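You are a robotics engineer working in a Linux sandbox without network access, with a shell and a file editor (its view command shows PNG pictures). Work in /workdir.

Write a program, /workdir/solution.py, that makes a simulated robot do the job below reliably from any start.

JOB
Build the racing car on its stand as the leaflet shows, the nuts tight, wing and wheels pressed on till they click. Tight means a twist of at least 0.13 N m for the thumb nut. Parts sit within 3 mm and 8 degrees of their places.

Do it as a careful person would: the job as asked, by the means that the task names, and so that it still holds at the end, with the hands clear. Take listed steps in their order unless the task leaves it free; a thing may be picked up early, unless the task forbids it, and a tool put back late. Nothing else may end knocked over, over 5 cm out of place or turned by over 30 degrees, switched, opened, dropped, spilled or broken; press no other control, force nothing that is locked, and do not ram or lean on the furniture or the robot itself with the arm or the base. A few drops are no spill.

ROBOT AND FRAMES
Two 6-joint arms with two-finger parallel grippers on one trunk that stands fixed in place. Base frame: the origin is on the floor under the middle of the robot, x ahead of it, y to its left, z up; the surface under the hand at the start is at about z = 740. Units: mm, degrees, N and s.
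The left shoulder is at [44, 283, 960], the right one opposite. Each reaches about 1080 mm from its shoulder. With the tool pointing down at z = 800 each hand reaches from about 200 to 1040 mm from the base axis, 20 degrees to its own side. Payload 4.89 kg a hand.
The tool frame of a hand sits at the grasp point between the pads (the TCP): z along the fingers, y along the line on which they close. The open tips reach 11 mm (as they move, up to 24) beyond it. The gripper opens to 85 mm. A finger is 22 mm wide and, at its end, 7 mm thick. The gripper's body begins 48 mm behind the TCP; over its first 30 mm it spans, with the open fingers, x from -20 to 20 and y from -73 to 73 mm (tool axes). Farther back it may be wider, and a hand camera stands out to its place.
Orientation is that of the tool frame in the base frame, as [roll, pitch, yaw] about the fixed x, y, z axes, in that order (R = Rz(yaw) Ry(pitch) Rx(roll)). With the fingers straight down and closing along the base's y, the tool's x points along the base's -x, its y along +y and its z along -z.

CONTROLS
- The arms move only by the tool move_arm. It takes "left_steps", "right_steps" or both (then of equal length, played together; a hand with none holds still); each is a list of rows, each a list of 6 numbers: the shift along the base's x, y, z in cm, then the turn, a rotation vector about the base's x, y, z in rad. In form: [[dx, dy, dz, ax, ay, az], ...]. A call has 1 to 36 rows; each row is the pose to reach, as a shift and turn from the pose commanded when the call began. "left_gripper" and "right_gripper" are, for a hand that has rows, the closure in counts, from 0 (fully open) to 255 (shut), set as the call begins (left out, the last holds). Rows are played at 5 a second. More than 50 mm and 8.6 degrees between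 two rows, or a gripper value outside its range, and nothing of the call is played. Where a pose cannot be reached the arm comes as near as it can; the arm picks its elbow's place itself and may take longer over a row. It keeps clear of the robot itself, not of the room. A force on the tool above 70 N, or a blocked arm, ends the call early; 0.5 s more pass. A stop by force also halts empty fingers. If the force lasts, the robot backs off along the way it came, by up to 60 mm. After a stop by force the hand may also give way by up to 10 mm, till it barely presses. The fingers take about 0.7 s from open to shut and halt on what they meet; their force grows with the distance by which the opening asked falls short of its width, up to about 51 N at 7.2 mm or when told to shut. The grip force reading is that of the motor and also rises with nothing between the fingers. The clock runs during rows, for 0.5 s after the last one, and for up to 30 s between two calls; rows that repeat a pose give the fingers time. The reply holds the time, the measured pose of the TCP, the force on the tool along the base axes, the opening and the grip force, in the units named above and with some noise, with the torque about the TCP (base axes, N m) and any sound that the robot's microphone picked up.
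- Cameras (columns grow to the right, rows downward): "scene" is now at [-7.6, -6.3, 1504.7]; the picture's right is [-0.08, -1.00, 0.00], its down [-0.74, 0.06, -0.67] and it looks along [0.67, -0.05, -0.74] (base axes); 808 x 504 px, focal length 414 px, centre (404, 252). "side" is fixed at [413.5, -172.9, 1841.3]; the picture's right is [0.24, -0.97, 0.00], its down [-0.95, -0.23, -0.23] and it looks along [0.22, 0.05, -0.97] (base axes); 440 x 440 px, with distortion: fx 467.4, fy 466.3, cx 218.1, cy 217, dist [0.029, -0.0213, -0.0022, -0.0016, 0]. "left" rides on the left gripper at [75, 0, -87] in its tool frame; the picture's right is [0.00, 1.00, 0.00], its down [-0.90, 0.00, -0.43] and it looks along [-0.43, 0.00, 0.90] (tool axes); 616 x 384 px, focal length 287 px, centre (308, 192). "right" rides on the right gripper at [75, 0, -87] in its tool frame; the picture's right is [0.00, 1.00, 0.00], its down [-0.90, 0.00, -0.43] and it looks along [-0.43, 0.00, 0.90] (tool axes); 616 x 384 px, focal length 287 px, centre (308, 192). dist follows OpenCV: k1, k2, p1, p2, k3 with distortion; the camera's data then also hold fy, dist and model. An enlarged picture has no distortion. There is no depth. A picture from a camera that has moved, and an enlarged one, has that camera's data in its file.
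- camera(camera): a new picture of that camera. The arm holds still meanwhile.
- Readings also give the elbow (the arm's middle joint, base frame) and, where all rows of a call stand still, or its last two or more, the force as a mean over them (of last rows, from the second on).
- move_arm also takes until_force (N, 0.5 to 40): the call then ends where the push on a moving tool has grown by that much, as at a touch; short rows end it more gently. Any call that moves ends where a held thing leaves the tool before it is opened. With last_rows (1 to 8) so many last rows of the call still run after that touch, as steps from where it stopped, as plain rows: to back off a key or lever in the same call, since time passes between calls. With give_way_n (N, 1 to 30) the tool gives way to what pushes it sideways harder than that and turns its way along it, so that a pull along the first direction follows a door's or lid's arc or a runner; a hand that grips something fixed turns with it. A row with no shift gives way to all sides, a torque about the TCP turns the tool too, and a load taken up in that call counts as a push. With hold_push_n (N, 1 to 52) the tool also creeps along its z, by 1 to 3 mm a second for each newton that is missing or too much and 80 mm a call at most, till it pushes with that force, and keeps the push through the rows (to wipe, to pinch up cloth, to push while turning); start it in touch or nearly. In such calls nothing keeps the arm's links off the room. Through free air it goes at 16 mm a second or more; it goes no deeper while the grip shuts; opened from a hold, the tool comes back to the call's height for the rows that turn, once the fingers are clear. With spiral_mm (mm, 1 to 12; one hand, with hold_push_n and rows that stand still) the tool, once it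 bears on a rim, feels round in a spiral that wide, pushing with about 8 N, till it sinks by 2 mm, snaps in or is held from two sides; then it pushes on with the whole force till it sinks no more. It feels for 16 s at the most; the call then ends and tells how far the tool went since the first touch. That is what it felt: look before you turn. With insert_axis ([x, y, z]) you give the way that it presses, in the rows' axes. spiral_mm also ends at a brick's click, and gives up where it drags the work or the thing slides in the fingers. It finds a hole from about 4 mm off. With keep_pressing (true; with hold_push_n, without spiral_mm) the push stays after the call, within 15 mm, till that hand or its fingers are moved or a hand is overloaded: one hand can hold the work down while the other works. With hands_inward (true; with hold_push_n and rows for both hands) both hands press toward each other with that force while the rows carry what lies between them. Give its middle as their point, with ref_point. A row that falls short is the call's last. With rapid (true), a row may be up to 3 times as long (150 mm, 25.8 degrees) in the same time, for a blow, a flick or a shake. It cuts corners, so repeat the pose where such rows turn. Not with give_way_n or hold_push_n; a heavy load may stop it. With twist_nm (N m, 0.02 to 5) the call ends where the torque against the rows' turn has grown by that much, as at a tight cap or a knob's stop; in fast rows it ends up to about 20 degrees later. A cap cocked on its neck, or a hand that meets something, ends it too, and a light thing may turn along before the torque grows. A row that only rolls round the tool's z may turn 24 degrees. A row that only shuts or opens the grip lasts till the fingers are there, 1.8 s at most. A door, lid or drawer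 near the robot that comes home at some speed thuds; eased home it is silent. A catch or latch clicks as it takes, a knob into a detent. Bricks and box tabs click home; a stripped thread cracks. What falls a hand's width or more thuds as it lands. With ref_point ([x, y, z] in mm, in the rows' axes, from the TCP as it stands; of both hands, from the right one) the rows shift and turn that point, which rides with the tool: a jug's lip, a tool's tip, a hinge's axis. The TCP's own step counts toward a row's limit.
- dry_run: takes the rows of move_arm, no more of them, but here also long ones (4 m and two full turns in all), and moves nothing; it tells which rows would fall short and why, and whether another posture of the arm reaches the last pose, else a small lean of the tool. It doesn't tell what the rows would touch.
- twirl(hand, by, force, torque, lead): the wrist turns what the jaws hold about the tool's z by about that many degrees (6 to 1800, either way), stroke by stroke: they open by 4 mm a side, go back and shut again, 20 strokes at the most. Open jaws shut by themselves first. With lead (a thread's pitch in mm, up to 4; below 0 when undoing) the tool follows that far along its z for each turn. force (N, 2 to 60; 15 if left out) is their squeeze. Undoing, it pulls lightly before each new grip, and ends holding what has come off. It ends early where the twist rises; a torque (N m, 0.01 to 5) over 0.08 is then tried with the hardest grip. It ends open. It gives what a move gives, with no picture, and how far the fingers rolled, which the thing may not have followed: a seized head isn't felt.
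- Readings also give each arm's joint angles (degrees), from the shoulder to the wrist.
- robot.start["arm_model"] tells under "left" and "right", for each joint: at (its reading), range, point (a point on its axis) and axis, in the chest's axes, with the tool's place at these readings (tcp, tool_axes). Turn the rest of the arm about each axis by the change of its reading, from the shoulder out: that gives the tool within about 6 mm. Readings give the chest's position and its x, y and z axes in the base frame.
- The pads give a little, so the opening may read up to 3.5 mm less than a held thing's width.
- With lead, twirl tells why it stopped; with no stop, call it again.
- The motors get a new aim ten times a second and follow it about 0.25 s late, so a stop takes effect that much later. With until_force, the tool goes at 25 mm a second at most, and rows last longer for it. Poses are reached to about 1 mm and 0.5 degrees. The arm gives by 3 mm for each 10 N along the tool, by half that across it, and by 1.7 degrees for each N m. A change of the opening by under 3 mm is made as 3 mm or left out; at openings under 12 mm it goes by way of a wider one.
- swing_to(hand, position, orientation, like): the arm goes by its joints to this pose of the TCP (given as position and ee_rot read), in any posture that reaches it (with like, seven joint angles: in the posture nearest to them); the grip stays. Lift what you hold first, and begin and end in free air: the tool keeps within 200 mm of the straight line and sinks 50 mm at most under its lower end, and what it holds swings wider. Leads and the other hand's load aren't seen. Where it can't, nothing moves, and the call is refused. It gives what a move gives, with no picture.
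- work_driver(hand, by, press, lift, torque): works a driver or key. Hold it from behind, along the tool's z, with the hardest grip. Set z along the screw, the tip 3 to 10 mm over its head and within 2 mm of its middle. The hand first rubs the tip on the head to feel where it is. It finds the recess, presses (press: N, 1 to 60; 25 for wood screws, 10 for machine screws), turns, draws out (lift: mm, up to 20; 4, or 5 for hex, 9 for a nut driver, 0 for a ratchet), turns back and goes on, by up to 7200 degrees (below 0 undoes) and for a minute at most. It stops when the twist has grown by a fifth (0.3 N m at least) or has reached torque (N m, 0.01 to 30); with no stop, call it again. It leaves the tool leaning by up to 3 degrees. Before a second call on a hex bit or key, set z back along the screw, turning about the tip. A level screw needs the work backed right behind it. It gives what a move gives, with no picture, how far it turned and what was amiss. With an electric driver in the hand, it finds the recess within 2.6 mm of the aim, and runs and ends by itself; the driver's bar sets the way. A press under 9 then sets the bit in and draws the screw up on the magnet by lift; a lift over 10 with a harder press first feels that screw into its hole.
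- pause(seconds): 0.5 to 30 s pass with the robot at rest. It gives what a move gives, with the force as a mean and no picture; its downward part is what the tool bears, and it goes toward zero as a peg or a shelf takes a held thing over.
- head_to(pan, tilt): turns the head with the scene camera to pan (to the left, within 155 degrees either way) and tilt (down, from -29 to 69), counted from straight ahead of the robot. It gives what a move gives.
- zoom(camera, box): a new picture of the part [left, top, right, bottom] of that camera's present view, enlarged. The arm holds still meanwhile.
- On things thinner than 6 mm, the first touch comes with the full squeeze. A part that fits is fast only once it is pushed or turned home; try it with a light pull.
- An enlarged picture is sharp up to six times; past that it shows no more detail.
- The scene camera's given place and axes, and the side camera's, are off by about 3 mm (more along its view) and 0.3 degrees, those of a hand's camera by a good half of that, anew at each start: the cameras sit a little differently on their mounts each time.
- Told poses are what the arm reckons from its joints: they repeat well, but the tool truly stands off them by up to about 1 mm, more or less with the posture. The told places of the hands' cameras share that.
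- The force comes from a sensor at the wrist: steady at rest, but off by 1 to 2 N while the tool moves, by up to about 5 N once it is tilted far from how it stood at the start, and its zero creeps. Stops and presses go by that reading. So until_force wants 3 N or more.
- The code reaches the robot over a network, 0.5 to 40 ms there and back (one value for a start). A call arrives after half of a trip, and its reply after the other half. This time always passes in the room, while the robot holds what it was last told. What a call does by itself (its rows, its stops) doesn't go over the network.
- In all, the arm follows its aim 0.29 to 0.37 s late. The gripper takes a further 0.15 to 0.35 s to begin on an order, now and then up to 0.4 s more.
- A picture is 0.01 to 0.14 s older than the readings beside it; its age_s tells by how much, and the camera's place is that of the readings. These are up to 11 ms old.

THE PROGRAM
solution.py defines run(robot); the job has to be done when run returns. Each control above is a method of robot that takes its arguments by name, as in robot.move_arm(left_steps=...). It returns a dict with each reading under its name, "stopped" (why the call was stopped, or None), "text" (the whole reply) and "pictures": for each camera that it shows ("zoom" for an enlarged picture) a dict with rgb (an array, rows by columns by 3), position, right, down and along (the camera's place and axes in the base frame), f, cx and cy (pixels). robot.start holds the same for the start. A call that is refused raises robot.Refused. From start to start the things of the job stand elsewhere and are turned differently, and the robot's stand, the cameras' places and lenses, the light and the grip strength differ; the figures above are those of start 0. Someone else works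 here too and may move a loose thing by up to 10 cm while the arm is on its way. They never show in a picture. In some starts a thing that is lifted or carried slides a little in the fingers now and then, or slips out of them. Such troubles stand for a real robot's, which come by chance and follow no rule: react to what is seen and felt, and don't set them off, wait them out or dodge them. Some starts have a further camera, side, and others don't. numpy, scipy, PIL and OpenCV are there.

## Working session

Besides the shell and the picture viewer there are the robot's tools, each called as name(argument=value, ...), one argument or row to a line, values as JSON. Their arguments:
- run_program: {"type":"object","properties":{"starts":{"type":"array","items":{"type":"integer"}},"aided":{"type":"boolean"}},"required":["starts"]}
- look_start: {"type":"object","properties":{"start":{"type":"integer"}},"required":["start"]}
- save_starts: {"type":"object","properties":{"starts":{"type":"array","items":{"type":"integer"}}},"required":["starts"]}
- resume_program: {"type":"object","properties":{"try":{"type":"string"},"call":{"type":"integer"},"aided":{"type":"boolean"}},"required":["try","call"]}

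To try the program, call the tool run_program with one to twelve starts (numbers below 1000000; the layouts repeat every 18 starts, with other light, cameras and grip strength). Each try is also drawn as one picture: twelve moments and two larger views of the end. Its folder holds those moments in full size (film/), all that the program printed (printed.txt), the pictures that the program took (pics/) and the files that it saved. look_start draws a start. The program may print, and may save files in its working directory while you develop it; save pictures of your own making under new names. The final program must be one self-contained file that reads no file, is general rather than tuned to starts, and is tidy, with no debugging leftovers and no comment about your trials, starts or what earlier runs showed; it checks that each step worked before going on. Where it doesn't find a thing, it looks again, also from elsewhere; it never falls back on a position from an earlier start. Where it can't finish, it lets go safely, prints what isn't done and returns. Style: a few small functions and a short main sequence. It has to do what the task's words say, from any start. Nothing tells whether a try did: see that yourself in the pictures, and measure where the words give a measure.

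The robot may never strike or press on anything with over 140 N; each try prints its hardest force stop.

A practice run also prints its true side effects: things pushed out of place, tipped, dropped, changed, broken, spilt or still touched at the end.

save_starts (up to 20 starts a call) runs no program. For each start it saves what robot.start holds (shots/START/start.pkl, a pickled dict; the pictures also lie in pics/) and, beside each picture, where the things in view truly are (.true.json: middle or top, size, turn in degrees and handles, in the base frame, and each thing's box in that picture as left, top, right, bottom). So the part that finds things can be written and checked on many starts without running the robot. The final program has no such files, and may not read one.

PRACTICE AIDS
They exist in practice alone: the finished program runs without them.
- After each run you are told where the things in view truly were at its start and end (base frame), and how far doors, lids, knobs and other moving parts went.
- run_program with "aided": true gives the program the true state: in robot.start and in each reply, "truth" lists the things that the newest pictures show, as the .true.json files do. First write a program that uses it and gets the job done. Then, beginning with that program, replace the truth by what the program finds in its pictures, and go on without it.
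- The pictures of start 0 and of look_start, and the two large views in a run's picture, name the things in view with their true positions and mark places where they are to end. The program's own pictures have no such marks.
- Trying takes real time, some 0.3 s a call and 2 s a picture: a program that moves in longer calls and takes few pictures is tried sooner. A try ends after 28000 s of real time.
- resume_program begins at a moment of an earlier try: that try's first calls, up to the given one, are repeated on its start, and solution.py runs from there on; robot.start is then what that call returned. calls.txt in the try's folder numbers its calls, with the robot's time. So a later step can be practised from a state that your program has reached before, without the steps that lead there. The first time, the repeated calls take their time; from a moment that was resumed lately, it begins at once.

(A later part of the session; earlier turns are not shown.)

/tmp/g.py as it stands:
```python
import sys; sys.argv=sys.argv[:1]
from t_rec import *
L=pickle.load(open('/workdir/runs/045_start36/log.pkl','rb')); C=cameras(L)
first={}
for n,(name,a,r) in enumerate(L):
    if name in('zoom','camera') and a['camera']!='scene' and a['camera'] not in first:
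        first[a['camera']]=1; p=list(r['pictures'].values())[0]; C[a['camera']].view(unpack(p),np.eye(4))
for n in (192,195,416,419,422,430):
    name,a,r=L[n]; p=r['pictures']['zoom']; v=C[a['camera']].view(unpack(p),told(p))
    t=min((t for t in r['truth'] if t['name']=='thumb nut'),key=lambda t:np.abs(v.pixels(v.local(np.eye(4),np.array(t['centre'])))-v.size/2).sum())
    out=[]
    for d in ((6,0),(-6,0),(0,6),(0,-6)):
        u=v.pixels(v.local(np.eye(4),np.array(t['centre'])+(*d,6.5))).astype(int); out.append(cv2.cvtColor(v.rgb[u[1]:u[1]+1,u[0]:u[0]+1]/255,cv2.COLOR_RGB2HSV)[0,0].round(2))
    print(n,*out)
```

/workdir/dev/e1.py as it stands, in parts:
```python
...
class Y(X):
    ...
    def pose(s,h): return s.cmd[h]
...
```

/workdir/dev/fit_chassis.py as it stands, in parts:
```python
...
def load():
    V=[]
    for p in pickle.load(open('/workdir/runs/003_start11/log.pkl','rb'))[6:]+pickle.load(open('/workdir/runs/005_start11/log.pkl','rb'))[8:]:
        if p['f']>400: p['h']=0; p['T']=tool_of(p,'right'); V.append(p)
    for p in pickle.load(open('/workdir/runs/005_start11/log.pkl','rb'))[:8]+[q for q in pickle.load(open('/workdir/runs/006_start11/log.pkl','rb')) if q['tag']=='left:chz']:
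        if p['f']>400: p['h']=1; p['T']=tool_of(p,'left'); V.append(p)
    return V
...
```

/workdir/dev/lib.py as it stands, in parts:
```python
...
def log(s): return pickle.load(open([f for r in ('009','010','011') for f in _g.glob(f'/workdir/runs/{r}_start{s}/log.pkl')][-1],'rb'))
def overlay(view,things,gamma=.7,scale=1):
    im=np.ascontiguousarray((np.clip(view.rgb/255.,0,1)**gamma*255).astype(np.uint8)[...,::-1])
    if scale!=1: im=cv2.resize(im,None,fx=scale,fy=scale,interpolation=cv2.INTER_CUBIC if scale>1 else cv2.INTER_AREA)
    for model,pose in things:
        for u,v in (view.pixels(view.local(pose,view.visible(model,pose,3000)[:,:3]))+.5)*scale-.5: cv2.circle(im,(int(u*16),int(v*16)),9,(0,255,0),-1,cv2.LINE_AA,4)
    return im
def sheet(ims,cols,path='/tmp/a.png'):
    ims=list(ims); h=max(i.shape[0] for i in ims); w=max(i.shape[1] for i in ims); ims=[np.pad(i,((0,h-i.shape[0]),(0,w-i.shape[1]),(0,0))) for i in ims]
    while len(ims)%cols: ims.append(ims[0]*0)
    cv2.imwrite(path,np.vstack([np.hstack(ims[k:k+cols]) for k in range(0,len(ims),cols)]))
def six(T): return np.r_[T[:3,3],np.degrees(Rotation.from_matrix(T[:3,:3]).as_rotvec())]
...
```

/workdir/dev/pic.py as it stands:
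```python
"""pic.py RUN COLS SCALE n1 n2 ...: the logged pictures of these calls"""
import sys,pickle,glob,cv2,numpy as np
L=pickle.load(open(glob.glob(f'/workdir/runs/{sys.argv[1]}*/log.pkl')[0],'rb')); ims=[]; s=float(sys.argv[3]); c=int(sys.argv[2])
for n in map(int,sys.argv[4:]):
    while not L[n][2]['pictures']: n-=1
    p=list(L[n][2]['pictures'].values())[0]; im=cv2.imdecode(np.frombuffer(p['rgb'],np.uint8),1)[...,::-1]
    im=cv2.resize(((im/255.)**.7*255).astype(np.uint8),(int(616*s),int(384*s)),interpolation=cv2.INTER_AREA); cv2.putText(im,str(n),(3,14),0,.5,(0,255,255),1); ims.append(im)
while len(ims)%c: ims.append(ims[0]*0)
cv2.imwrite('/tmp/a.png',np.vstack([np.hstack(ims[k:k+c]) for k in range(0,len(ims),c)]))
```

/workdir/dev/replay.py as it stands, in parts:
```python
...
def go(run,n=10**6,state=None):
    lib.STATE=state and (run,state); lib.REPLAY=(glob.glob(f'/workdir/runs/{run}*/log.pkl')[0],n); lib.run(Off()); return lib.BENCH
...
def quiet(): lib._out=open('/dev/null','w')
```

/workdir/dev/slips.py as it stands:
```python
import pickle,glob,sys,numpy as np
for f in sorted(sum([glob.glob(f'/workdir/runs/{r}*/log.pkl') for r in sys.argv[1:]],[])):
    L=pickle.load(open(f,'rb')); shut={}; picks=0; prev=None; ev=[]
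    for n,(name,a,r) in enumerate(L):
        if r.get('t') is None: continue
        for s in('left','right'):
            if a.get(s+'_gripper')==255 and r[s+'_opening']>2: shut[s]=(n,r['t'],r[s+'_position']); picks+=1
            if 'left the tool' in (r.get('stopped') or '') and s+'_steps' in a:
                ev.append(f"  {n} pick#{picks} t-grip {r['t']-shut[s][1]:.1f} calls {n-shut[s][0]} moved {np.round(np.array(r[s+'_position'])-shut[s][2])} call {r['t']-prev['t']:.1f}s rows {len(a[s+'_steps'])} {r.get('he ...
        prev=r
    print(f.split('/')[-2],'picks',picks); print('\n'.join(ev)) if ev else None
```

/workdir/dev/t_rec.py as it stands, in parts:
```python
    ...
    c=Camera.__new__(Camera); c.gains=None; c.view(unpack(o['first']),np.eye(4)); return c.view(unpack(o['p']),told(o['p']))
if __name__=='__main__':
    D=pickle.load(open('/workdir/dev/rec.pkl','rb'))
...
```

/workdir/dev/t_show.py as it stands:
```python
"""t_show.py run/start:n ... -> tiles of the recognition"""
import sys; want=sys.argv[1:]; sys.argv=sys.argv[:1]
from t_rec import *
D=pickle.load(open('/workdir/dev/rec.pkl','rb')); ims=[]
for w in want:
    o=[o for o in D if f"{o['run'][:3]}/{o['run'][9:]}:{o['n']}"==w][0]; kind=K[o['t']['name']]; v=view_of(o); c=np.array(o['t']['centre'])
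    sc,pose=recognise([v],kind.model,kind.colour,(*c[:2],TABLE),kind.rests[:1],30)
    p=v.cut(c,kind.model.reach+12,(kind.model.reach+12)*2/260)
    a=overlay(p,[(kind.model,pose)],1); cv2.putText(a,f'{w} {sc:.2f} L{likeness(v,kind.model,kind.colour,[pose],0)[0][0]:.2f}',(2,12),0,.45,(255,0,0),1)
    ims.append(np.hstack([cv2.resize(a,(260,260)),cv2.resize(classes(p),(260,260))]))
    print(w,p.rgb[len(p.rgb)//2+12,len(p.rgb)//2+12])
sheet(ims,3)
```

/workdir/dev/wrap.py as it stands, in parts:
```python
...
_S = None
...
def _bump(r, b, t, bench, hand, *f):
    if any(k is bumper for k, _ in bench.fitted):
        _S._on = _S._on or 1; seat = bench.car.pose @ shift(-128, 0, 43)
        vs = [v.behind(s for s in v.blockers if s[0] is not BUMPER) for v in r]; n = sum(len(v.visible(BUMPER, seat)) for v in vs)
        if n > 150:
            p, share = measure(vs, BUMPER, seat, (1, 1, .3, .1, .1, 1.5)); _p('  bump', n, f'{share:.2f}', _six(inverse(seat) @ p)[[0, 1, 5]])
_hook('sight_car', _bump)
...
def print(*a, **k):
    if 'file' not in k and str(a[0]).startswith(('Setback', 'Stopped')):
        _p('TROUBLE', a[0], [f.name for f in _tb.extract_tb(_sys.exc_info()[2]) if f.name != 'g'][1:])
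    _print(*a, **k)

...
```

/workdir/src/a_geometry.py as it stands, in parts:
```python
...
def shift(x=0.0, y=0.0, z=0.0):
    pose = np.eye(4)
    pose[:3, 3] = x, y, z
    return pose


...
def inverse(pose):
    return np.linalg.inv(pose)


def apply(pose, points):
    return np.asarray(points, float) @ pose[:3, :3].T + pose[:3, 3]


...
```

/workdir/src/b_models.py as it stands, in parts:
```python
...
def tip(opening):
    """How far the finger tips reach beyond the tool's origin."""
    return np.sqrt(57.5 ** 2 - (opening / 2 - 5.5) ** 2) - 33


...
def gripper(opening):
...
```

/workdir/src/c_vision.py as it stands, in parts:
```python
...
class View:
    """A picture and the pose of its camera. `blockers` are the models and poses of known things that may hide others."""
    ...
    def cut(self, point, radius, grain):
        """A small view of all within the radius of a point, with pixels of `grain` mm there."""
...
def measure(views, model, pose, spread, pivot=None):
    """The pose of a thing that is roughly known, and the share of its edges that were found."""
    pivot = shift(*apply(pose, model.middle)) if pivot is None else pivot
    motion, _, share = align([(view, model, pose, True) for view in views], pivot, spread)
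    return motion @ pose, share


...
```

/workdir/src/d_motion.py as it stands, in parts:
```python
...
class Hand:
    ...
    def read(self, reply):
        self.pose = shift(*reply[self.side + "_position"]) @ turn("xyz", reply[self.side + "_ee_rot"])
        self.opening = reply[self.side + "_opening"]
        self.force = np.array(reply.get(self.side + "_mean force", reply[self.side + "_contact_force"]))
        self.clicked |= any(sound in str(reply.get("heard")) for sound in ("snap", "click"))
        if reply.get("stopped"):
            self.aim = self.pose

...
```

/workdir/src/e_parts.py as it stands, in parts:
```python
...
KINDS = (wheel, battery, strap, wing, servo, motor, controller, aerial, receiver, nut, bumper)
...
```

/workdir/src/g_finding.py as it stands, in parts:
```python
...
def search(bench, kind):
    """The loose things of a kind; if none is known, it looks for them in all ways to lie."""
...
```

```bash
cd /workdir/dev; export OMP_NUM_THREADS=1; PYTHONPATH=.:$PYTHONPATH python3 /tmp/g.py; awk -F'[][ ]' '($2>=108 && $2<=188) || ($2>=563 && $2<=640)' ../runs/045_start50/log.txt | grep -v bump | sed 's/  */ /g' | cut -c1-150
```

```text
192 [50.86  0.29  0.89] [33.57  0.11  0.89] [44.02  0.18  0.89] [45.25  0.19  0.89]
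195 [21.7   0.07  0.94] [21.58  0.07  0.93] [21.51  0.07  0.93] [23.52  0.08  0.94]
416 [47.33  0.23  0.9 ] [38.64  0.14  0.9 ] [40.97  0.14  0.89] [49.01  0.27  0.9 ]
419 [48.35  0.27  0.86] [30.28  0.1   0.85] [41.57  0.17  0.86] [42.59  0.17  0.85]
422 [24.11  0.07  0.89] [24.16  0.07  0.89] [27.38  0.07  0.89] [22.78  0.08  0.89]
430 [48.84  0.26  0.84] [27.52  0.09  0.85] [43.29  0.16  0.84] [42.88  0.16  0.84]
[108 167s] car right [-0.92 0.1 0.43 -0.05 0. -0.15] 0.66
[108 167s] SEAT controller True 3 0.72 [ 0.5 -0. -0.8 0.1 -1.3 0.1] true-est [-0.1 0.2 0.3] yaw 90.0 tilt 0
[108 167s] STATE 1
[108 167s] plan receiver seat ('right', 0, 0, array([0., 0., 9.]), array([704., -65., 783., -0.])) 0.2s
[111 171s] last look receiver True 0.71 [0.4 0.2] true-est [-0.4 -0.2 -0.2] yaw -79.0 tilt 0
[115 180s] picked receiver 21.8
[119 184s] hold 0.54 [ 1.17 0.01 0.39 0. 1.38 -0. ]
[119 184s] car right [-0.92 -0.02 0.42 -0.06 0. -0.15] 0.65
[124 191s] left 8.44 [0.42 0.97 0. ]
[128 193s] hold 0.52 [-0.07 -0.01 0.1 0.04 -0.07 0.01]
[128 193s] car right [-0.82 0.25 0.32 -0.04 0.03 -0.17] 0.69
[133 200s] left 7.74 [-0.09 -0.62 0. ]
[137 202s] hold 0.53 [-0.05 0.01 0.06 -0. -0.06 -0. ]
[137 202s] car right [-0.82 0.15 0.15 -0.03 0.03 -0.15] 0.68
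[141 208s] left 7.15 [-0.95 0.01 0. ]
[145 210s] hold 0.53 [-0.04 -0.01 0.05 0.01 0.01 0.03]
[145 210s] car right [-1.19 -0.01 0.39 -0.03 0.05 -0.17] 0.68
[150 217s] left 7.66 [0.25 0.76 0. ]
[154 219s] hold 0.52 [-0.01 -0.01 0.02 0.04 -0.09 0.01]
[154 219s] car right [-0.68 -0.07 0.36 -0.01 0.06 -0.17] 0.69
[159 226s] left 7.27 [-0.73 -0.19 0. ]
[163 228s] hold 0.53 [-0.01 0. 0.01 -0.01 0.01 0.03]
[163 228s] car right [-0.87 0.15 0.1 -0. 0.06 -0.14] 0.68
[165 232s] left 7.53 [-0.34 0.61 0. ]
[169 234s] hold 0.53 [-0.02 -0.01 0.01 0.04 0.07 0.01]
[169 234s] car right [-0.96 0.25 0.26 0. 0.06 -0.15] 0.67
[174 241s] left 8.26 [0.65 0.03 0. ]
[178 243s] hold 0.54 [-0.02 0.01 0.03 -0. 0.09 -0.02]
[178 243s] car right [-0.92 0.15 0.33 -0. 0.07 -0.12] 0.68
[183 251s] left 1.95 [-0.91 -0.66 0. ]
[188 255s] car right [-0.82 0.06 0.21 -0.01 0.08 0. ] 0.63
[188 255s] SEAT receiver True 3 0.72 [-1.2 -0.4 2. 0.3 1.4 0.1] true-est [-0.3 -0.8 0.6] yaw -90.0 tilt 0
[188 255s] STATE 2
[188 255s] plan servo seat ('right', 0, 0, array([ 0., 0., 10.]), array([660., -65., 783., -0.])) 0.1s
[563 1148s] car left [ 0.39 -1.34 0.59 0.01 0.06 -0.02] 0.63
[563 1148s] SEAT wheel True 3 0.53 [ 0. -0.6 1.5 0. 1.3 -0.1] true-est [ 0.4 2.3 -0.4] yaw 0.0 tilt 90
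[563 1148s] STATE 13
[563 1148s] plan wheel seat ('right', 15, 0, array([ 0. , 0. , -3.5]), array([ 618., -109., 797., -0.])) 0.2s
[567 1156s] last look wheel True 0.61 [1. 1.5] true-est [0.1 0.9 0. ] yaw -172.0 tilt 90
[571 1164s] picked wheel 55.4
[575 1169s] hold 0.36 [-1.19 -0.27 0.27 -0.02 -0.3 -0.45]
[575 1169s] car right [ 0.77 -0.85 0.9 0.02 0.05 0.08] 0.54
[580 1177s] left 10.33 [-0.92 0. -0.97]
[584 1179s] hold 0.37 [-0.08 -0.05 0.02 -0.01 0.25 -0.15]
[584 1179s] car right [ 0.65 -0.5 0.96 0.02 0.05 -0.67] 0.54
[588 1184s] left 16.4 [-1.75 0. -0.54]
[589 1186s] left 13.05 [-1.46 0. -0.94]
[593 1189s] hold 0.35 [-0.05 0.07 0.12 -0. 0.02 -0.01]
[593 1189s] car right [ 0.61 -0.46 0.63 0.02 0.07 -0.79] 0.53
[598 1196s] left 12.12 [-0.19 0. -0.85]
[602 1198s] hold 0.36 [-0.07 0.01 0.11 0. 0.05 0.01]
[602 1198s] car right [ 0.4 -0.32 0.58 0.02 0.06 -0.86] 0.53
[607 1206s] left 13.34 [-0.93 0. -1.2 ]
[611 1208s] hold 0.35 [-0.01 0.01 0.02 0. 0.02 -0.01]
[611 1208s] car right [ 0.66 -0.32 0.6 0.01 0.05 -0.81] 0.56
[615 1214s] left 13.06 [-1.06 0. -0.93]
[619 1216s] hold 0.35 [-0.04 0.06 0.06 0. 0.03 0.05]
[619 1216s] car right [ 0.5 -0.17 0.7 0.01 0.04 -0.73] 0.53
[624 1225s] left 4.04 [-0.01 0. -0.98]
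[628 1236s] feel False goal-pose [-0.54 -0.64 -0.64] F [-0.5 -2. 0.3]
[631 1240s] sq r [ 616.3 -110.6 812.7] F[-0.65 -0.45 0.51] l [720.5 -16.7 846.5] F[0. 0.51 4.86]
[635 1245s] sq r [ 616.3 -108.6 812.4] F[ -1.13 -10.13 0.31] l [720.4 -16.9 846.4] F[-0.2 5.92 12.31]
[638 1249s] ! move_arm ['heard: snap']
[638 1249s] sq r [ 616.4 -107.6 812.4] F[ -0.17 -18.8 1.62] l [720.5 -17. 846.4] F[-2.48 9.56 20.29]
```

```bash
cd /workdir/dev; export OMP_NUM_THREADS=1; python3 slips.py 013 014 015 016 025; python3 - <<'E'
import pickle
L=pickle.load(open('/workdir/runs/045_start53/log.pkl','rb'))
for n in (229,230,231,232,266,267,268):
    name,a,r=L[n]; print(n,name,r.get('t'),r.get('left_opening'),r.get('right_opening'),r.get('left_grip_force'),r.get('right_grip_force'),[ (t['centre'],t['tilt']) for t in r.get('truth') or [] if t['name']=='thumb nut'])
E
```

```text
013_start3 picks 18
  199 pick#6 t-grip 5.5 calls 2 moved [ 24.  63. 105.] call 4.1s rows 36 thud
014_start3 picks 9
014_start9 picks 8
015_start3 picks 11
  152 pick#4 t-grip 1.2 calls 1 moved [ 1. -0. 55.] call 1.2s rows 4 
015_start9 picks 14
016_start3 picks 9
  340 pick#9 t-grip 1.3 calls 1 moved [-0. -0. 55.] call 1.3s rows 4 
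016_start9 picks 28
025_start18 picks 18
025_start21 picks 16
025_start25 picks 16
025_start31 picks 35
  266 pick#9 t-grip 1.1 calls 1 moved [ 0. -0. 55.] call 1.1s rows 4 
  466 pick#19 t-grip 3.9 calls 2 moved [ 21. -57.  30.] call 2.5s rows 10 
229 move_arm 375.5 18.3 85.2 50.1 0.1 [([560.0, -129.0, 746.0], 0), ([767.0, -34.0, 747.0], 0)]
230 move_arm 376.9 18.3 85.2 49.9 0.0 [([560.0, -129.0, 746.0], 0), ([753.0, 20.0, 753.0], 0)]
231 move_arm 379.2 0.0 85.2 40.5 0.0 [([560.0, -129.0, 746.0], 0), ([707.0, 102.0, 749.0], 90)]
232 move_arm 381.2 85.2 85.2 0.0 0.0 [([560.0, -129.0, 746.0], 0), ([692.0, 105.0, 749.0], 90)]
266 move_arm 450.9 85.2 18.0 0.1 49.8 [([507.0, -29.0, 747.0], 0), ([692.0, 105.0, 749.0], 90)]
267 move_arm 452.4 85.2 0.0 0.1 39.9 [([507.0, -29.0, 746.0], 0), ([692.0, 105.0, 749.0], 90)]
268 move_arm 453.4 85.2 0.0 0.1 40.0 [([507.0, -29.0, 746.0], 0), ([692.0, 105.0, 749.0], 90)]
```

```bash
cd /workdir/runs; for d in 013* 014* 015* 016* 025* 045*; do python3 - $d <<'E'
import sys,re,numpy as np
d=sys.argv[1]; last=''
try: T=open(d+'/log.txt').read().split('\n')
except: sys.exit()
out=[]
for l in T:
    if ' picked ' in l: last=' '.join(l.split('picked')[1].split()[:-1])
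    m=re.search(r'^\[(\d+) .*hold ([\d.]+) \[(.*)\]',l)
    if m:
        v=np.array(m.group(3).split(),float)
        if np.abs(v).max()>1.6: out.append(f'{m.group(1)} {last} {m.group(2)} {v.round(1).tolist()}')
print(d,*out,sep='\n   ')
E
done
```

```text
013_start3
   160 controller 0.54 [0.1, 0.1, 0.1, 0.2, -1.8, 0.0]
014_start3
   96 controller 0.52 [0.0, 0.1, 0.1, 0.4, -1.8, 0.2]
   212 motor 0.71 [-1.6, -0.0, 1.4, 0.0, 4.1, 0.0]
   361 thumb nut 0.65 [-2.0, -0.0, 2.5, -0.0, -0.6, 0.0]
014_start9
015_start3
   96 controller 0.51 [-0.2, 0.1, 0.2, 0.4, -2.0, 0.2]
015_start9
016_start3
   96 controller 0.53 [-0.6, 0.1, -0.0, 0.1, -2.0, 0.3]
016_start9
025_start18
   151 thumb nut 0.72 [-1.8, -0.0, 1.9, 0.0, -1.2, -0.0]
025_start21
025_start25
025_start31
   116 controller 0.54 [-0.1, 0.1, -0.0, 0.4, -1.6, 0.1]
   447 thumb nut 0.70 [-2.0, 0.0, -0.2, 0.0, -0.6, 0.0]
045_start36
   163 thumb nut 0.71 [-2.2, 0.0, 3.0, -0.0, -1.3, -0.0]
   185 thumb nut 0.72 [-2.1, -0.0, 2.9, -0.0, -1.5, -0.0]
   361 battery 0.42 [9.2, 0.5, -5.8, 0.3, 11.1, -1.0]
   371 battery 0.75 [1.3, -0.8, 3.0, -0.1, 7.0, 1.1]
045_start43
   97 controller 0.60 [0.1, 0.1, 0.4, 0.4, -1.7, 0.5]
045_start50
   311 thumb nut 0.70 [-2.3, -0.0, 3.2, -0.1, -1.2, 0.0]
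045_start53
   99 controller 0.61 [-0.2, 0.1, 0.2, 0.3, -1.8, -0.0]
   393 wing 0.42 [0.4, 0.4, 0.9, -0.5, 1.9, -0.2]
```

```bash
cd /workdir/dev; awk -F'[][ ]' '($2>=349 && $2<=390)' ../runs/045_start36/log.txt | grep -v bump | sed 's/  */ /g' | cut -c1-150; python3 pic.py 045_start36 3 0.7 360 361 370 371 380 381; cat dimfit.py; head -40 fit_parts.py
```

```text
[349 549s] car right [ 0.22 -0.18 0.61 -0.02 0.13 -0.3 ] 0.55
[349 549s] SEAT motor True 3 0.73 [-0.2 -0.4 0.4 -0.3 0.6 -0.1] true-est [-0.2 -0.4 0.5] yaw -90.0 tilt 0
[349 549s] STATE 4
[349 549s] plan battery seat ('right', 0, 0, array([0., 0., 9.]), array([703., -66., 783., -0.])) 0.8s
[352 554s] last look battery True 0.50 [0.2 0. ] true-est [-7.7 -8.2 0. ] yaw -44.0 tilt 0
[356 562s] picked battery 34.0
[361 568s] hold 0.42 [ 9.17 0.49 -5.81 0.28 11.07 -1.02]
[361 568s] car right [ 0.18 -0.3 0.51 -0.03 0.11 -0.33] 0.46
[367 576s] left 7.3 [0.14 0.4 0. ]
[371 578s] hold 0.75 [ 1.34 -0.81 2.95 -0.08 7.03 1.13]
[371 578s] car right [-0.38 -0.35 0.23 -0.03 0.14 -0.15] 0.58
[376 586s] left 2.21 [ 0.58 -0.22 0. ]
[380 589s] hold 0.72 [ 0.03 0.01 0. -0.09 -0.01 0.02]
[380 589s] car right [-0.04 -0.1 0.62 -0.03 0.15 -0.19] 0.56
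[385 597s] left 1.8 [ 0.29 -0.54 0. ]
[390 602s] car right [-0.18 -0.28 0.65 -0.03 0.19 -0.14] 0.57
[390 602s] SEAT battery True 3 0.68 [-0.6 -0.2 0.8 -0.2 0.7 0.3] true-est [ 0.1 -0.7 -0.3] yaw -90.0 tilt 0
[390 602s] STATE 5
[390 602s] plan strap seat ('left', 0, 0, array([0. , 0. , 5.5]), array([703., -66., 805., -0.])) 0.7s
"""Fits named dimensions of a model function, plus pose(s) and mount, to logged pictures (development only)."""
import sys, pickle; sys.path.insert(0,'/workdir/src')
from a_geometry import *
import a_geometry
NOM=np.eye(4); NOM[:3,:3]=np.c_[[0,1,0],[-.9026,0,-.4305],[-.4305,0,.9026]]; NOM[:3,:3]=Rotation.from_matrix(NOM[:3,:3]).as_matrix(); NOM[:3,3]=[75,0,-87]
def tool_of(p,h):
    A=np.c_[p['right'],p['down'],p['along']]; T=np.eye(4); T[:3,:3]=Rotation.from_matrix(A@NOM[:3,:3].T).as_matrix(); T[:3,3]=p['state'][h+'_position']; return T
def mount(e): return NOM@nudge(np.r_[e[:3],np.radians(e[3:])])
def proj(p,X): return X[:,:2]/X[:,2:]*p['f']+[p['cx']-.5,p['cy']-.5]
def visible(model,M,p,extra=None):
    E=model.edges(); eye=inverse(M)[:3,3]; to=unit(eye-E[:,:3])
    a=(E[:,6:9]*to).sum(1)>0; b=(E[:,9:12]*to).sum(1)>0
    X=apply(M,E[:,:3]); uv=proj(p,X)
    ok=np.where(E[:,12]>0,a|b,a!=b)&(X[:,2]>20)&(uv>8).all(1)&(uv<[608,376]).all(1)
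    i=np.flatnonzero(ok); i=i[~model.hides(eye,E[i,:3])]
    if extra is not None and len(i): i=i[~extra[0].hides(inverse(extra[1])[:3,3],apply(inverse(extra[1]),X[i]))]
    return i
def measure(p,M,E,reach):
    X=apply(M,E[:,:3]); uv=proj(p,X); t=unit(proj(p,apply(M,E[:,:3]+E[:,3:6]*.1))-uv); n=t[:,::-1]*[1,-1]
    sc=p['f']/X[:,2]; R=max(3,int(np.ceil(reach*np.median(sc)))); s=np.arange(-R-1,R+2,1.0)
    im=cv2.GaussianBlur(p['rgb'].astype(np.float32),(0,0),0.8); pr=0
    for k in(-2,0,2):
        g=(uv[:,None]+n[:,None]*s[None,:,None]+t[:,None]*k).astype(np.float32); pr=pr+cv2.remap(im,g[...,0],g[...,1],cv2.INTER_LINEAR)/3
    g=np.linalg.norm(pr[:,2:]-pr[:,:-2],axis=2)/2; s=s[1:-1]
    l,c,r=g[:,:-2],g[:,1:-1],g[:,2:]; pk=(c>l)&(c>=r); pos=s[1:-1]+np.where(pk,0.5*(l-r)/np.minimum(l-2*c+r,-1e-6),0)
    w=pk*c**3/(c**3+5**3)
    return uv,n,sc,pos,w
def draw(p,model,M,extra=None,gamma=.7,rot=True,color=(0,255,0)):
    im=((p['rgb']/255.)**gamma*255).astype(np.uint8); i=visible(model,M,p,extra)
    for u,v in proj(p,apply(M,model.edges()[i,:3])): cv2.circle(im,(int(u*16),int(v*16)),14,color,-1,cv2.LINE_AA,4)
    return im[::-1,::-1,::-1] if rot else im[:,:,::-1]
def sheet(ims,cols,path='/tmp/a.png'):
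    ims=list(ims)
    while len(ims)%cols: ims.append(ims[0]*0)
    cv2.imwrite(path,np.vstack([np.hstack(ims[k:k+cols]) for k in range(0,len(ims),cols)]))
class Frozen:
    """keeps the sample layout while dimensions are varied: moves samples with their solid's corners"""
    def __init__(s,model):
        s.W=[]; s.idx=[]
        for k,so in enumerate(model.solids):
            if not so.edges: continue
            P=np.array(so.edge_samples(model.spacing))[:,:3]; C=so.corners; n=len(so.outline)
            pairs=[(i,(i+1)%n) for i in range(n)]+[(n+i,n+(i+1)%n) for i in range(n)]+[(i,n+i) for i in range(n)]
            A=C[[a for a,b in pairs]]; D=C[[b for a,b in pairs]]-A
            t=np.clip(((P[:,None]-A)*D).sum(2)/np.maximum((D*D).sum(1),1e-9),0,1); j=np.linalg.norm(A+t[...,None]*D-P[:,None],axis=2).argmin(1)
            s.W.append((k,np.array(pairs)[j],t[np.arange(len(P)),j][:,None],C))
    def points(s,model):
        o=[]
        for k,pr,t,C0 in s.W:
            C=model.solids[k].corners; m=len(C)//2; n=len(C0)//2
            C=np.vstack([C[:m][np.linalg.norm(C0[:n,None]-C[None,:m],axis=2).argmin(1)],C[m:][np.linalg.norm(C0[n:,None]-C[None,m:],axis=2).argmin(1)]])
            o.append(C[pr[:,0]]*(1-t)+C[pr[:,1]]*t)
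        return np.vstack(o)
def fit(make,dims,free,views,place,x0,sig,reaches=(2,1.5,1,.7,.5,.5),dsig=1.0,extra=None,verbose=True):
    """place(x,view)->camera-from-model; x0 with prior widths sig"""
    dims=dict(dims); d0=dict(dims); x=np.array(x0,float); x0=x.copy(); sig=np.r_[sig,[dsig]*len(free)]
    for reach in reaches:
        model=make(**dims); E=model.edges(); dP=[]
        if free:
            fz=Frozen(model)
            for k in free: dP.append((fz.points(make(**{**dims,k:dims[k]+.05}))-fz.points(model))/.05)
        Js,Ps,Ws,Ss=[],[],[],[]
        for p in views:
            M=place(x,p); i=visible(model,M,p,extra(x,p) if extra else None)
            if len(i)<5: continue
            uv,n,sc,pos,w=measure(p,M,E[i],reach); J=[]
            for k in range(len(x)):
                y=x.copy(); y[k]+=.01; J.append(((proj(p,apply(place(y,p),E[i,:3]))-uv)*n).sum(1)/.01)
            for d in dP: J.append(((proj(p,apply(M,E[i,:3]+d[i]*.01))-uv)*n).sum(1)/.01)
            Js.append(np.array(J).T/sc[:,None]); Ps.append(pos/sc[:,None]); Ws.append(w); Ss.append(sc)
        cur=np.r_[x-x0,[dims[k]-d0[k] for k in free]]; step=np.zeros(len(cur))
        for s_ in reach*np.array([.5,.5,.4,.4,.3,.3,.25,.25]):
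            H=np.diag(1/sig**2); b=-cur/sig**2; inl=[]
            for J,pos,w,sc in zip(Js,Ps,Ws,Ss):
                s2=np.maximum(s_,.6/sc)[:,None]; r=pos-(J@step)[:,None]; k=w*np.exp(-.5*(r/s2)**2); tot=k.sum(1)
                W=tot/(tot+.15)/s2[:,0]**2/8; m=(k*pos).sum(1)/(tot+1e-9); H=H+(J*W[:,None]).T@J; b=b+J.T@(W*m); inl.append(np.minimum(tot,1).mean())
            step=np.linalg.solve(H,b)
        x+=step[:len(x)]
        for k,v in zip(free,step[len(x):]): dims[k]+=v
    sd=np.sqrt(np.diag(np.linalg.inv(H)))
    if verbose: print('x',x.round(2).tolist(),'inl',np.mean(inl).round(2)); print(', '.join(f"{k}={dims[k]:.2f}"+(f"(±{s:.1f})" if s>.15 else '') for k,s in zip(free,sd[len(x):])))
    return x,dims
from dimfit import *
L=pickle.load(open('/workdir/runs/006_start11/log.pkl','rb'))
E={'right':[.36,1.79,2.68,-.15,-.1,.17],'left':[-2.04,.85,-3.35,-.05,.51,.13]}
def G(d): return type('D',(),d)
def ctrl(**d):
    g=G(d); return Model(box(-g.a,g.a,-g.b,g.b,0,g.h,radius=1.5),*[box(-g.fa,g.fa,k*g.p-g.t,k*g.p+g.t,g.h,g.H) for k in range(-3,4)])
def rx(**d):
    g=G(d); return Model(box(-g.a,g.a,-g.b,g.b,0,g.h,radius=1.5),box(g.s0,g.s1,-g.sb,g.sb,g.h+.3,g.h+.3),box(g.l0,g.l1,-g.sb,g.sb,g.h,g.h))
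def servo(**d):
    g=G(d); return Model(box(-g.a,g.a,-g.b,g.b,0,g.h,radius=1.5),rod('z',g.dx,0,g.dr,g.h,g.h1),box(g.x0,g.x1,-g.hb,g.hb,g.h1,g.h2,radius=2.8))
def motor(**d):
    g=G(d); return Model(rod('y',13,0,g.r,-g.a,g.a),rod('y',13,0,g.r+.15,-g.gr,g.gr),rod('y',13,0,g.nr,-g.n,g.n))
def bumper(**d):
    g=G(d); return Model(box(-g.a,g.a,-g.b,g.b,0,g.h,radius=9),*[rod('z',0,s*g.y,g.r,g.h,g.h) for s in(-1,1)])
def wing(**d):
    g=G(d); return Model(box(g.x0,g.x1,-g.y0,g.y0,0,g.t),Solid([(0,g.x1),(g.t,g.x1),(g.fz,g.fx),(g.fz-3,g.fx)],-g.y0,g.y0,'y'),box(g.r0,g.r1,-g.rb,g.rb,g.t,g.rh,radius=1),
      *[Solid([(0,g.e0),(g.ez0,g.e0),(g.ez,g.em),(g.ez,g.e1),(0,g.e1)],s*g.y0,s*g.y1,'y') for s in(-1,1)],*[rod('z',0,s*22,g.r,g.t,g.t) for s in(-1,1)])
def nut(**d):
    g=G(d); return Model(rod('z',0,0,g.r,g.z0,g.z1),rod('z',0,0,g.hr,g.z1,g.z1))
def wheel(**d):
    g=G(d); return Model(rod('y',0,0,g.r,-g.w,g.w),rod('y',0,0,g.r2,-g.w2,g.w2),rod('y',0,0,g.ri,g.w2,g.w2),rod('y',0,0,g.br,0,g.bw))
def batt(**d):
    g=G(d); return Model(box(-g.a,g.a,-g.b,g.b,0,g.h,radius=2),*[box(s*g.b0,s*g.b1,-g.b-.1,g.b+.1,1.5,g.h+.1) for s in(-1,1)])
def strap(**d):
    g=G(d); return Model(box(-g.a,g.a,-g.b,g.b,0,g.t,radius=3),box(-g.ra,g.ra,-g.rb,g.rb,g.t,g.h,radius=1.5),*[rod('z',s*g.x,0,g.r,g.t,g.t) for s in(-1,1)])
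J=[('finned controller',ctrl,dict(a=15,b=13,h=14,H=23,fa=14,p=3.8,t=.7),(830,18,740,165)),
('small receiver',rx,dict(a=15,b=11,h=18,s0=8.7,s1=13.7,sb=8.7,l0=-12.3,l1=5.2),(742,-185,740,41)),
('steering servo',servo,dict(a=17,b=8,h=28,dx=-8,dr=5.3,h1=31,h2=33.5,x0=-23,x1=-3,hb=3),(604,-342,740,88)),
('car motor',motor,dict(r=12.9,a=20.7,gr=13.5,nr=4,n=22),(771,25,740,-3)),
('front bumper',bumper,dict(a=10,b=46,h=16,y=15,r=3.2),(734,-273,740,-20)),
('rear wing',wing,dict(x0=-16,x1=14,y0=52,y1=55,t=4,fz=13,fx=28,r0=-14,r1=14,rb=4.5,rh=18,e0=-16,e1=30,ez0=6,ez=20,em=8,r=3),(826,-289.4,740,3)),
('thumb nut',nut,dict(r=9.3,z0=2,z1=13,hr=2.2),(594,-195,740,0)),
('racing wheel',wheel,dict(r=28,w=9,r2=25.5,w2=12,ri=19,br=7,bw=12.3),(621,20,776,-4)),
('car battery',batt,dict(a=48,b=17,h=22,b0=7.5,b1=37),(835,137,740,96)),
('battery strap',strap,dict(a=66,b=8,t=3,ra=24,rb=5,h=15,x=59,r=2.6),(977,178,740,-2))]
ims=[]
for name,make,D,p0 in J:
    V=[p for p in L if p['tag'].endswith(name)]; h=V[0]['tag'].split(':')[0]; o=np.array([-.83,-.16,-.72])*(h=='left')
    for k,p in enumerate(V): p['C']=inverse(shift(*o)@tool_of(p,h)@mount(E[h])); p['k']=k
    place=lambda x,p: p['C']@shift(*x[:3])@turn('z',x[3])@shift(*(x[4+3*p['k']:7+3*p['k']]))
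```

View /tmp/a.png

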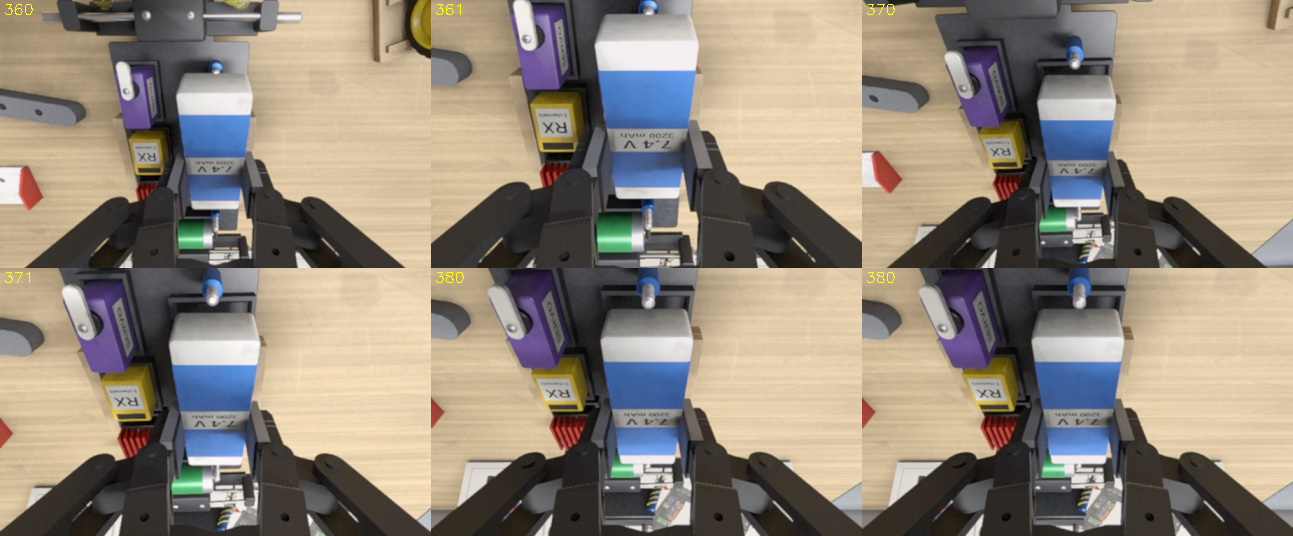

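```bash
cd /workdir/dev; export OMP_NUM_THREADS=1; grep -h 'confirm' ../runs/045_start*/log.txt | grep True | awk '{print}' | sed 's/  */ /g' | python3 -c "
import sys,re,numpy as np
for l in sys.stdin:
    m=re.search(r'true-est \[(.*?)\]',l); s=float(re.search(r'True ([\d.]+)',l).group(1))
    if m and (np.abs(np.array(m.group(1).split(),float)).max()>2 or s<.56): print(l.strip()[:160])
"; python3 t_rec.py battery
```

```text
[40 79s] confirm aerial 0 True 0.47 [ 644.1 -339.7 748. 2.1] moved [1.4 5.8] true-est [-0.1 -0.3 0. ] yaw -109.0 tilt 0
[67 111s] confirm battery 0 True 0.51 [744.5 85.3 740. 46.1] moved [11.6 0. ] true-est [-7.5 -8.3 0. ] yaw -44.0 tilt 0
[80 128s] confirm strap 0 True 0.50 [582. 250.4 740. 168.3] moved [1.9 0.3] true-est [ 0. -0.4 -0.2] yaw -102.0 tilt 0
[40 80s] confirm aerial 0 True 0.49 [ 790.5 -332.5 748. 1.2] moved [1.2 8.4] true-est [0.5 0.5 0. ] yaw -63.0 tilt 0
[321 627s] confirm thumb nut 0 True 0.53 [534.1 -42. 740. 8. ] moved [ 3.4 158. ] true-est [-0.1 -0. -0.5] yaw 76.0 tilt 0
[361 847s] confirm aerial 0 True 0.51 [ 790.4 -333.4 748. 16.4] moved [ 1.2 14.2] true-est [0.6 0.4 0. ] yaw -69.0 tilt 1
[260 440s] confirm thumb nut 0 True 0.55 [507.8 -29.4 740. -1.1] moved [ 0.2 166.1] true-est [-0.8 0.4 -0.5] yaw 107.0 tilt 0
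car battery 8 median 0.69 low: 045/36:67 0.48|0.34 err8, 045/50:231 0.51|0.34, 045/43:67 0.51|0.41 err7, 025/18:68 0.67|0.58, 025/31:68 0.69|0.44 
    closest: 025/18:68 0.67|0.58, 045/43:67 0.51|0.41 err7, 045/36:67 0.48|0.34 err8, 045/50:231 0.51|0.34
battery strap 13 median 0.77 low: 045/36:80 0.37|0.45 err8, 025/18:80 0.72|0.66, 045/43:83 0.73|0.54, 013/3:65 0.76|0.73, 014/3:68 0.76|0.73 
    closest: 045/36:80 0.37|0.45 err8, 025/21:68 0.80|0.83, 016/3:68 0.76|0.74, 014/3:68 0.76|0.73
```

```bash
cd /workdir/dev; export OMP_NUM_THREADS=1; python3 t_show.py 045/36:67 045/50:231 045/43:67 045/36:80 025/18:68 045/36:419
```

```text
045/36:67 [194.18 186.51 179.36]
045/50:231 [83.11 80.38 78.94]
045/43:67 [194.01 196.64 209.34]
045/36:80 [178.67 121.74  75.74]
025/18:68 [224.57 228.18 221.15]Traceback (most recent call last):
  File "/workdir/dev/t_show.py", line 6, in <module>
    o=[o for o in D if f"{o['run'][:3]}/{o['run'][9:]}:{o['n']}"==w][0]; kind=K[o['t']['name']]; v=view_of(o); c=np.array(o['t']['centre'])
      ~~~~~~~~~~~~~~~~~~~~~~~~~~~~~~~~~~~~~~~~~~~~~~~~~~~~~~~~~~~~~~^^^
IndexError: list index out of range
```

View /tmp/a.png

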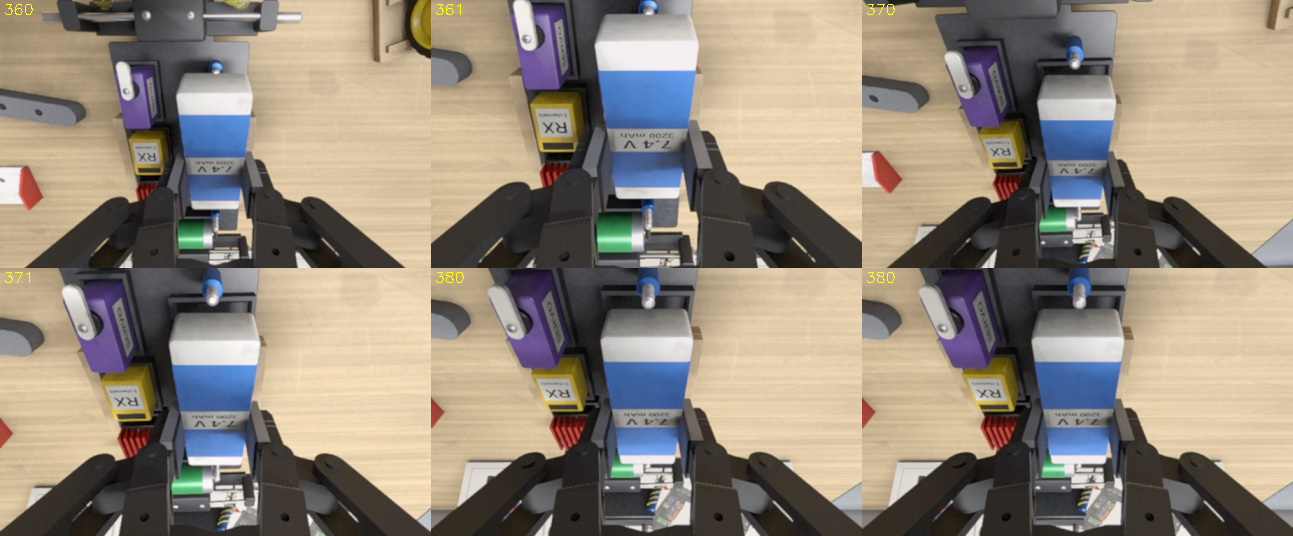

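```bash
cd /workdir/dev; export OMP_NUM_THREADS=1; python3 t_show.py 045/36:67 045/50:231 045/43:67 045/36:80 025/18:68
```

```text
045/36:67 [194.18 186.51 179.36]
045/50:231 [83.11 80.38 78.94]
045/43:67 [194.01 196.64 209.34]
045/36:80 [178.67 121.74  75.74]
025/18:68 [224.57 228.18 221.15]
```

View /tmp/a.png

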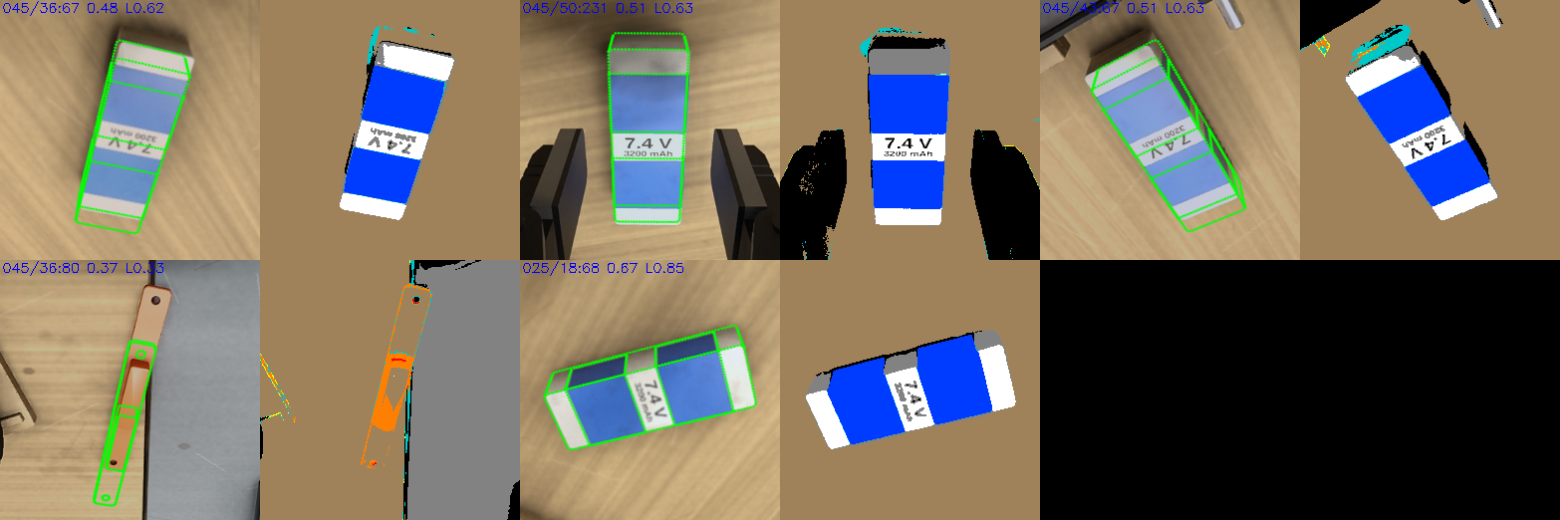

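```bash
cd /workdir/dev; export OMP_NUM_THREADS=1; cat > t_hold.py <<'E'
"""collects (view, kind, known pose) of first in-hand sightings by replaying runs"""
from replay import *
import pickle
out=[]
_sl=lib.sight_load
def sl(hand,views):
    key=(id(hand.load),lib._S.log[-1][0]=='zoom')
    if key[1] and getattr(hand,'_seen',None) is not hand.load:
        hand._seen=hand.load; v=views[-1]
        out.append(dict(run=run,kind=hand.load.kind.name,view=(v.rgb.astype(np.float16),v.focal,v.centre,v.pose),tool=hand.pose,known=hand.pose@inverse(hand.hold),opening=hand.opening))
    return _sl(hand,views)
lib.sight_load=sl
quiet()
run=sys.argv[1]; go(run); pickle.dump(out,open(f'/workdir/dev/hold_{run}.pkl','wb')); print(run,len(out))
E
(python3 t_hold.py 045_start43; python3 t_hold.py 045_start36) 2>&1 | tail -4 & (python3 t_hold.py 045_start50;  python3 t_hold.py 045_start53) 2>&1 | tail -4; wait
```

```text
Setback: the thumb nut slipped out of the fingers.
Setback: the thumb nut slipped out of the fingers.
The car is built.
045_start53 15
Setback: the thumb nut cannot be found.
Setback: the thumb nut cannot be found.
Stopped because the thumb nut cannot be found. Not done: thumb nut, aerial, wing, bumper, wheel, wheel, wheel, wheel.
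045_start36 8
```

```bash
cd /workdir/dev; export OMP_NUM_THREADS=1; cat > t_hold2.py <<'E'
from lib import *
import glob
D=sum([pickle.load(open(f,'rb')) for f in sorted(glob.glob('hold_*.pkl'))],[])
KN={k.name:k for k in (*KINDS,chassis)}
def view(o):
    rgb,f,c,p=o['view']; return View(rgb.astype(np.float32),f,c,p,[(gripper(round(o['opening'])),o['tool'])])
def fit(o,model,spread=(1,.4,.3,.3,1,.3)):
    pivot=o['tool']@shift(z=tip(o['opening'])-5); pose,share=measure([view(o)],model,o['known'],spread,pivot)
    return share,six(inverse(pivot)@pose@inverse(o['known'])@pivot),pose
if __name__=='__main__':
    ims=[]
    for name in sys.argv[1:]:
        kind=KN[name]
        for o in [o for o in D if o['kind']==name][:4]:
            share,e,pose=fit(o,kind.model); print(name,o['run'],f'{share:.2f}',e)
            v=view(o); p=v.cut(apply(o['known'],kind.model.middle),kind.model.reach+1,(kind.model.reach+1)*2/380); p.blockers=v.blockers
            ims.append(cv2.resize(overlay(p,[(kind.model,o['known'])]),(380,380)))
    sheet(ims,4)
E
python3 t_hold2.py receiver controller "thumb nut"
```

```text
receiver 045_start36 0.50 [-0.15  0.06 -0.09 -0.15  0.33  0.11]
receiver 045_start43 0.62 [-0.15 -0.02 -0.18 -0.04  0.21  0.01]
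receiver 045_start50 0.53 [ 1.26  0.01  0.29 -0.02  1.48 -0.01]
receiver 045_start53 0.67 [ 0.39 -0.03  0.    0.04  0.49 -0.07]
controller 045_start36 0.52 [-0.38  0.14  0.25  0.08 -0.96  0.2 ]
controller 045_start43 0.54 [ 0.04  0.1   0.43  0.41 -1.68  0.43]
controller 045_start50 0.51 [-0.3   0.11  0.19  0.21 -0.26  0.18]
controller 045_start53 0.57 [-0.22  0.07  0.2   0.35 -0.62 -0.06]
thumb nut 045_start36 0.48 [ 0.03  0.   -0.07 -0.04 -0.24 -0.  ]
thumb nut 045_start43 0.51 [-0.44 -0.02 -0.12  0.   -0.2  -0.  ]
thumb nut 045_start43 0.41 [-0.29 -0.01 -0.1   0.02 -0.39 -0.  ]
thumb nut 045_start50 0.49 [-0.35  0.03 -0.05 -0.02 -0.43  0.01]
```

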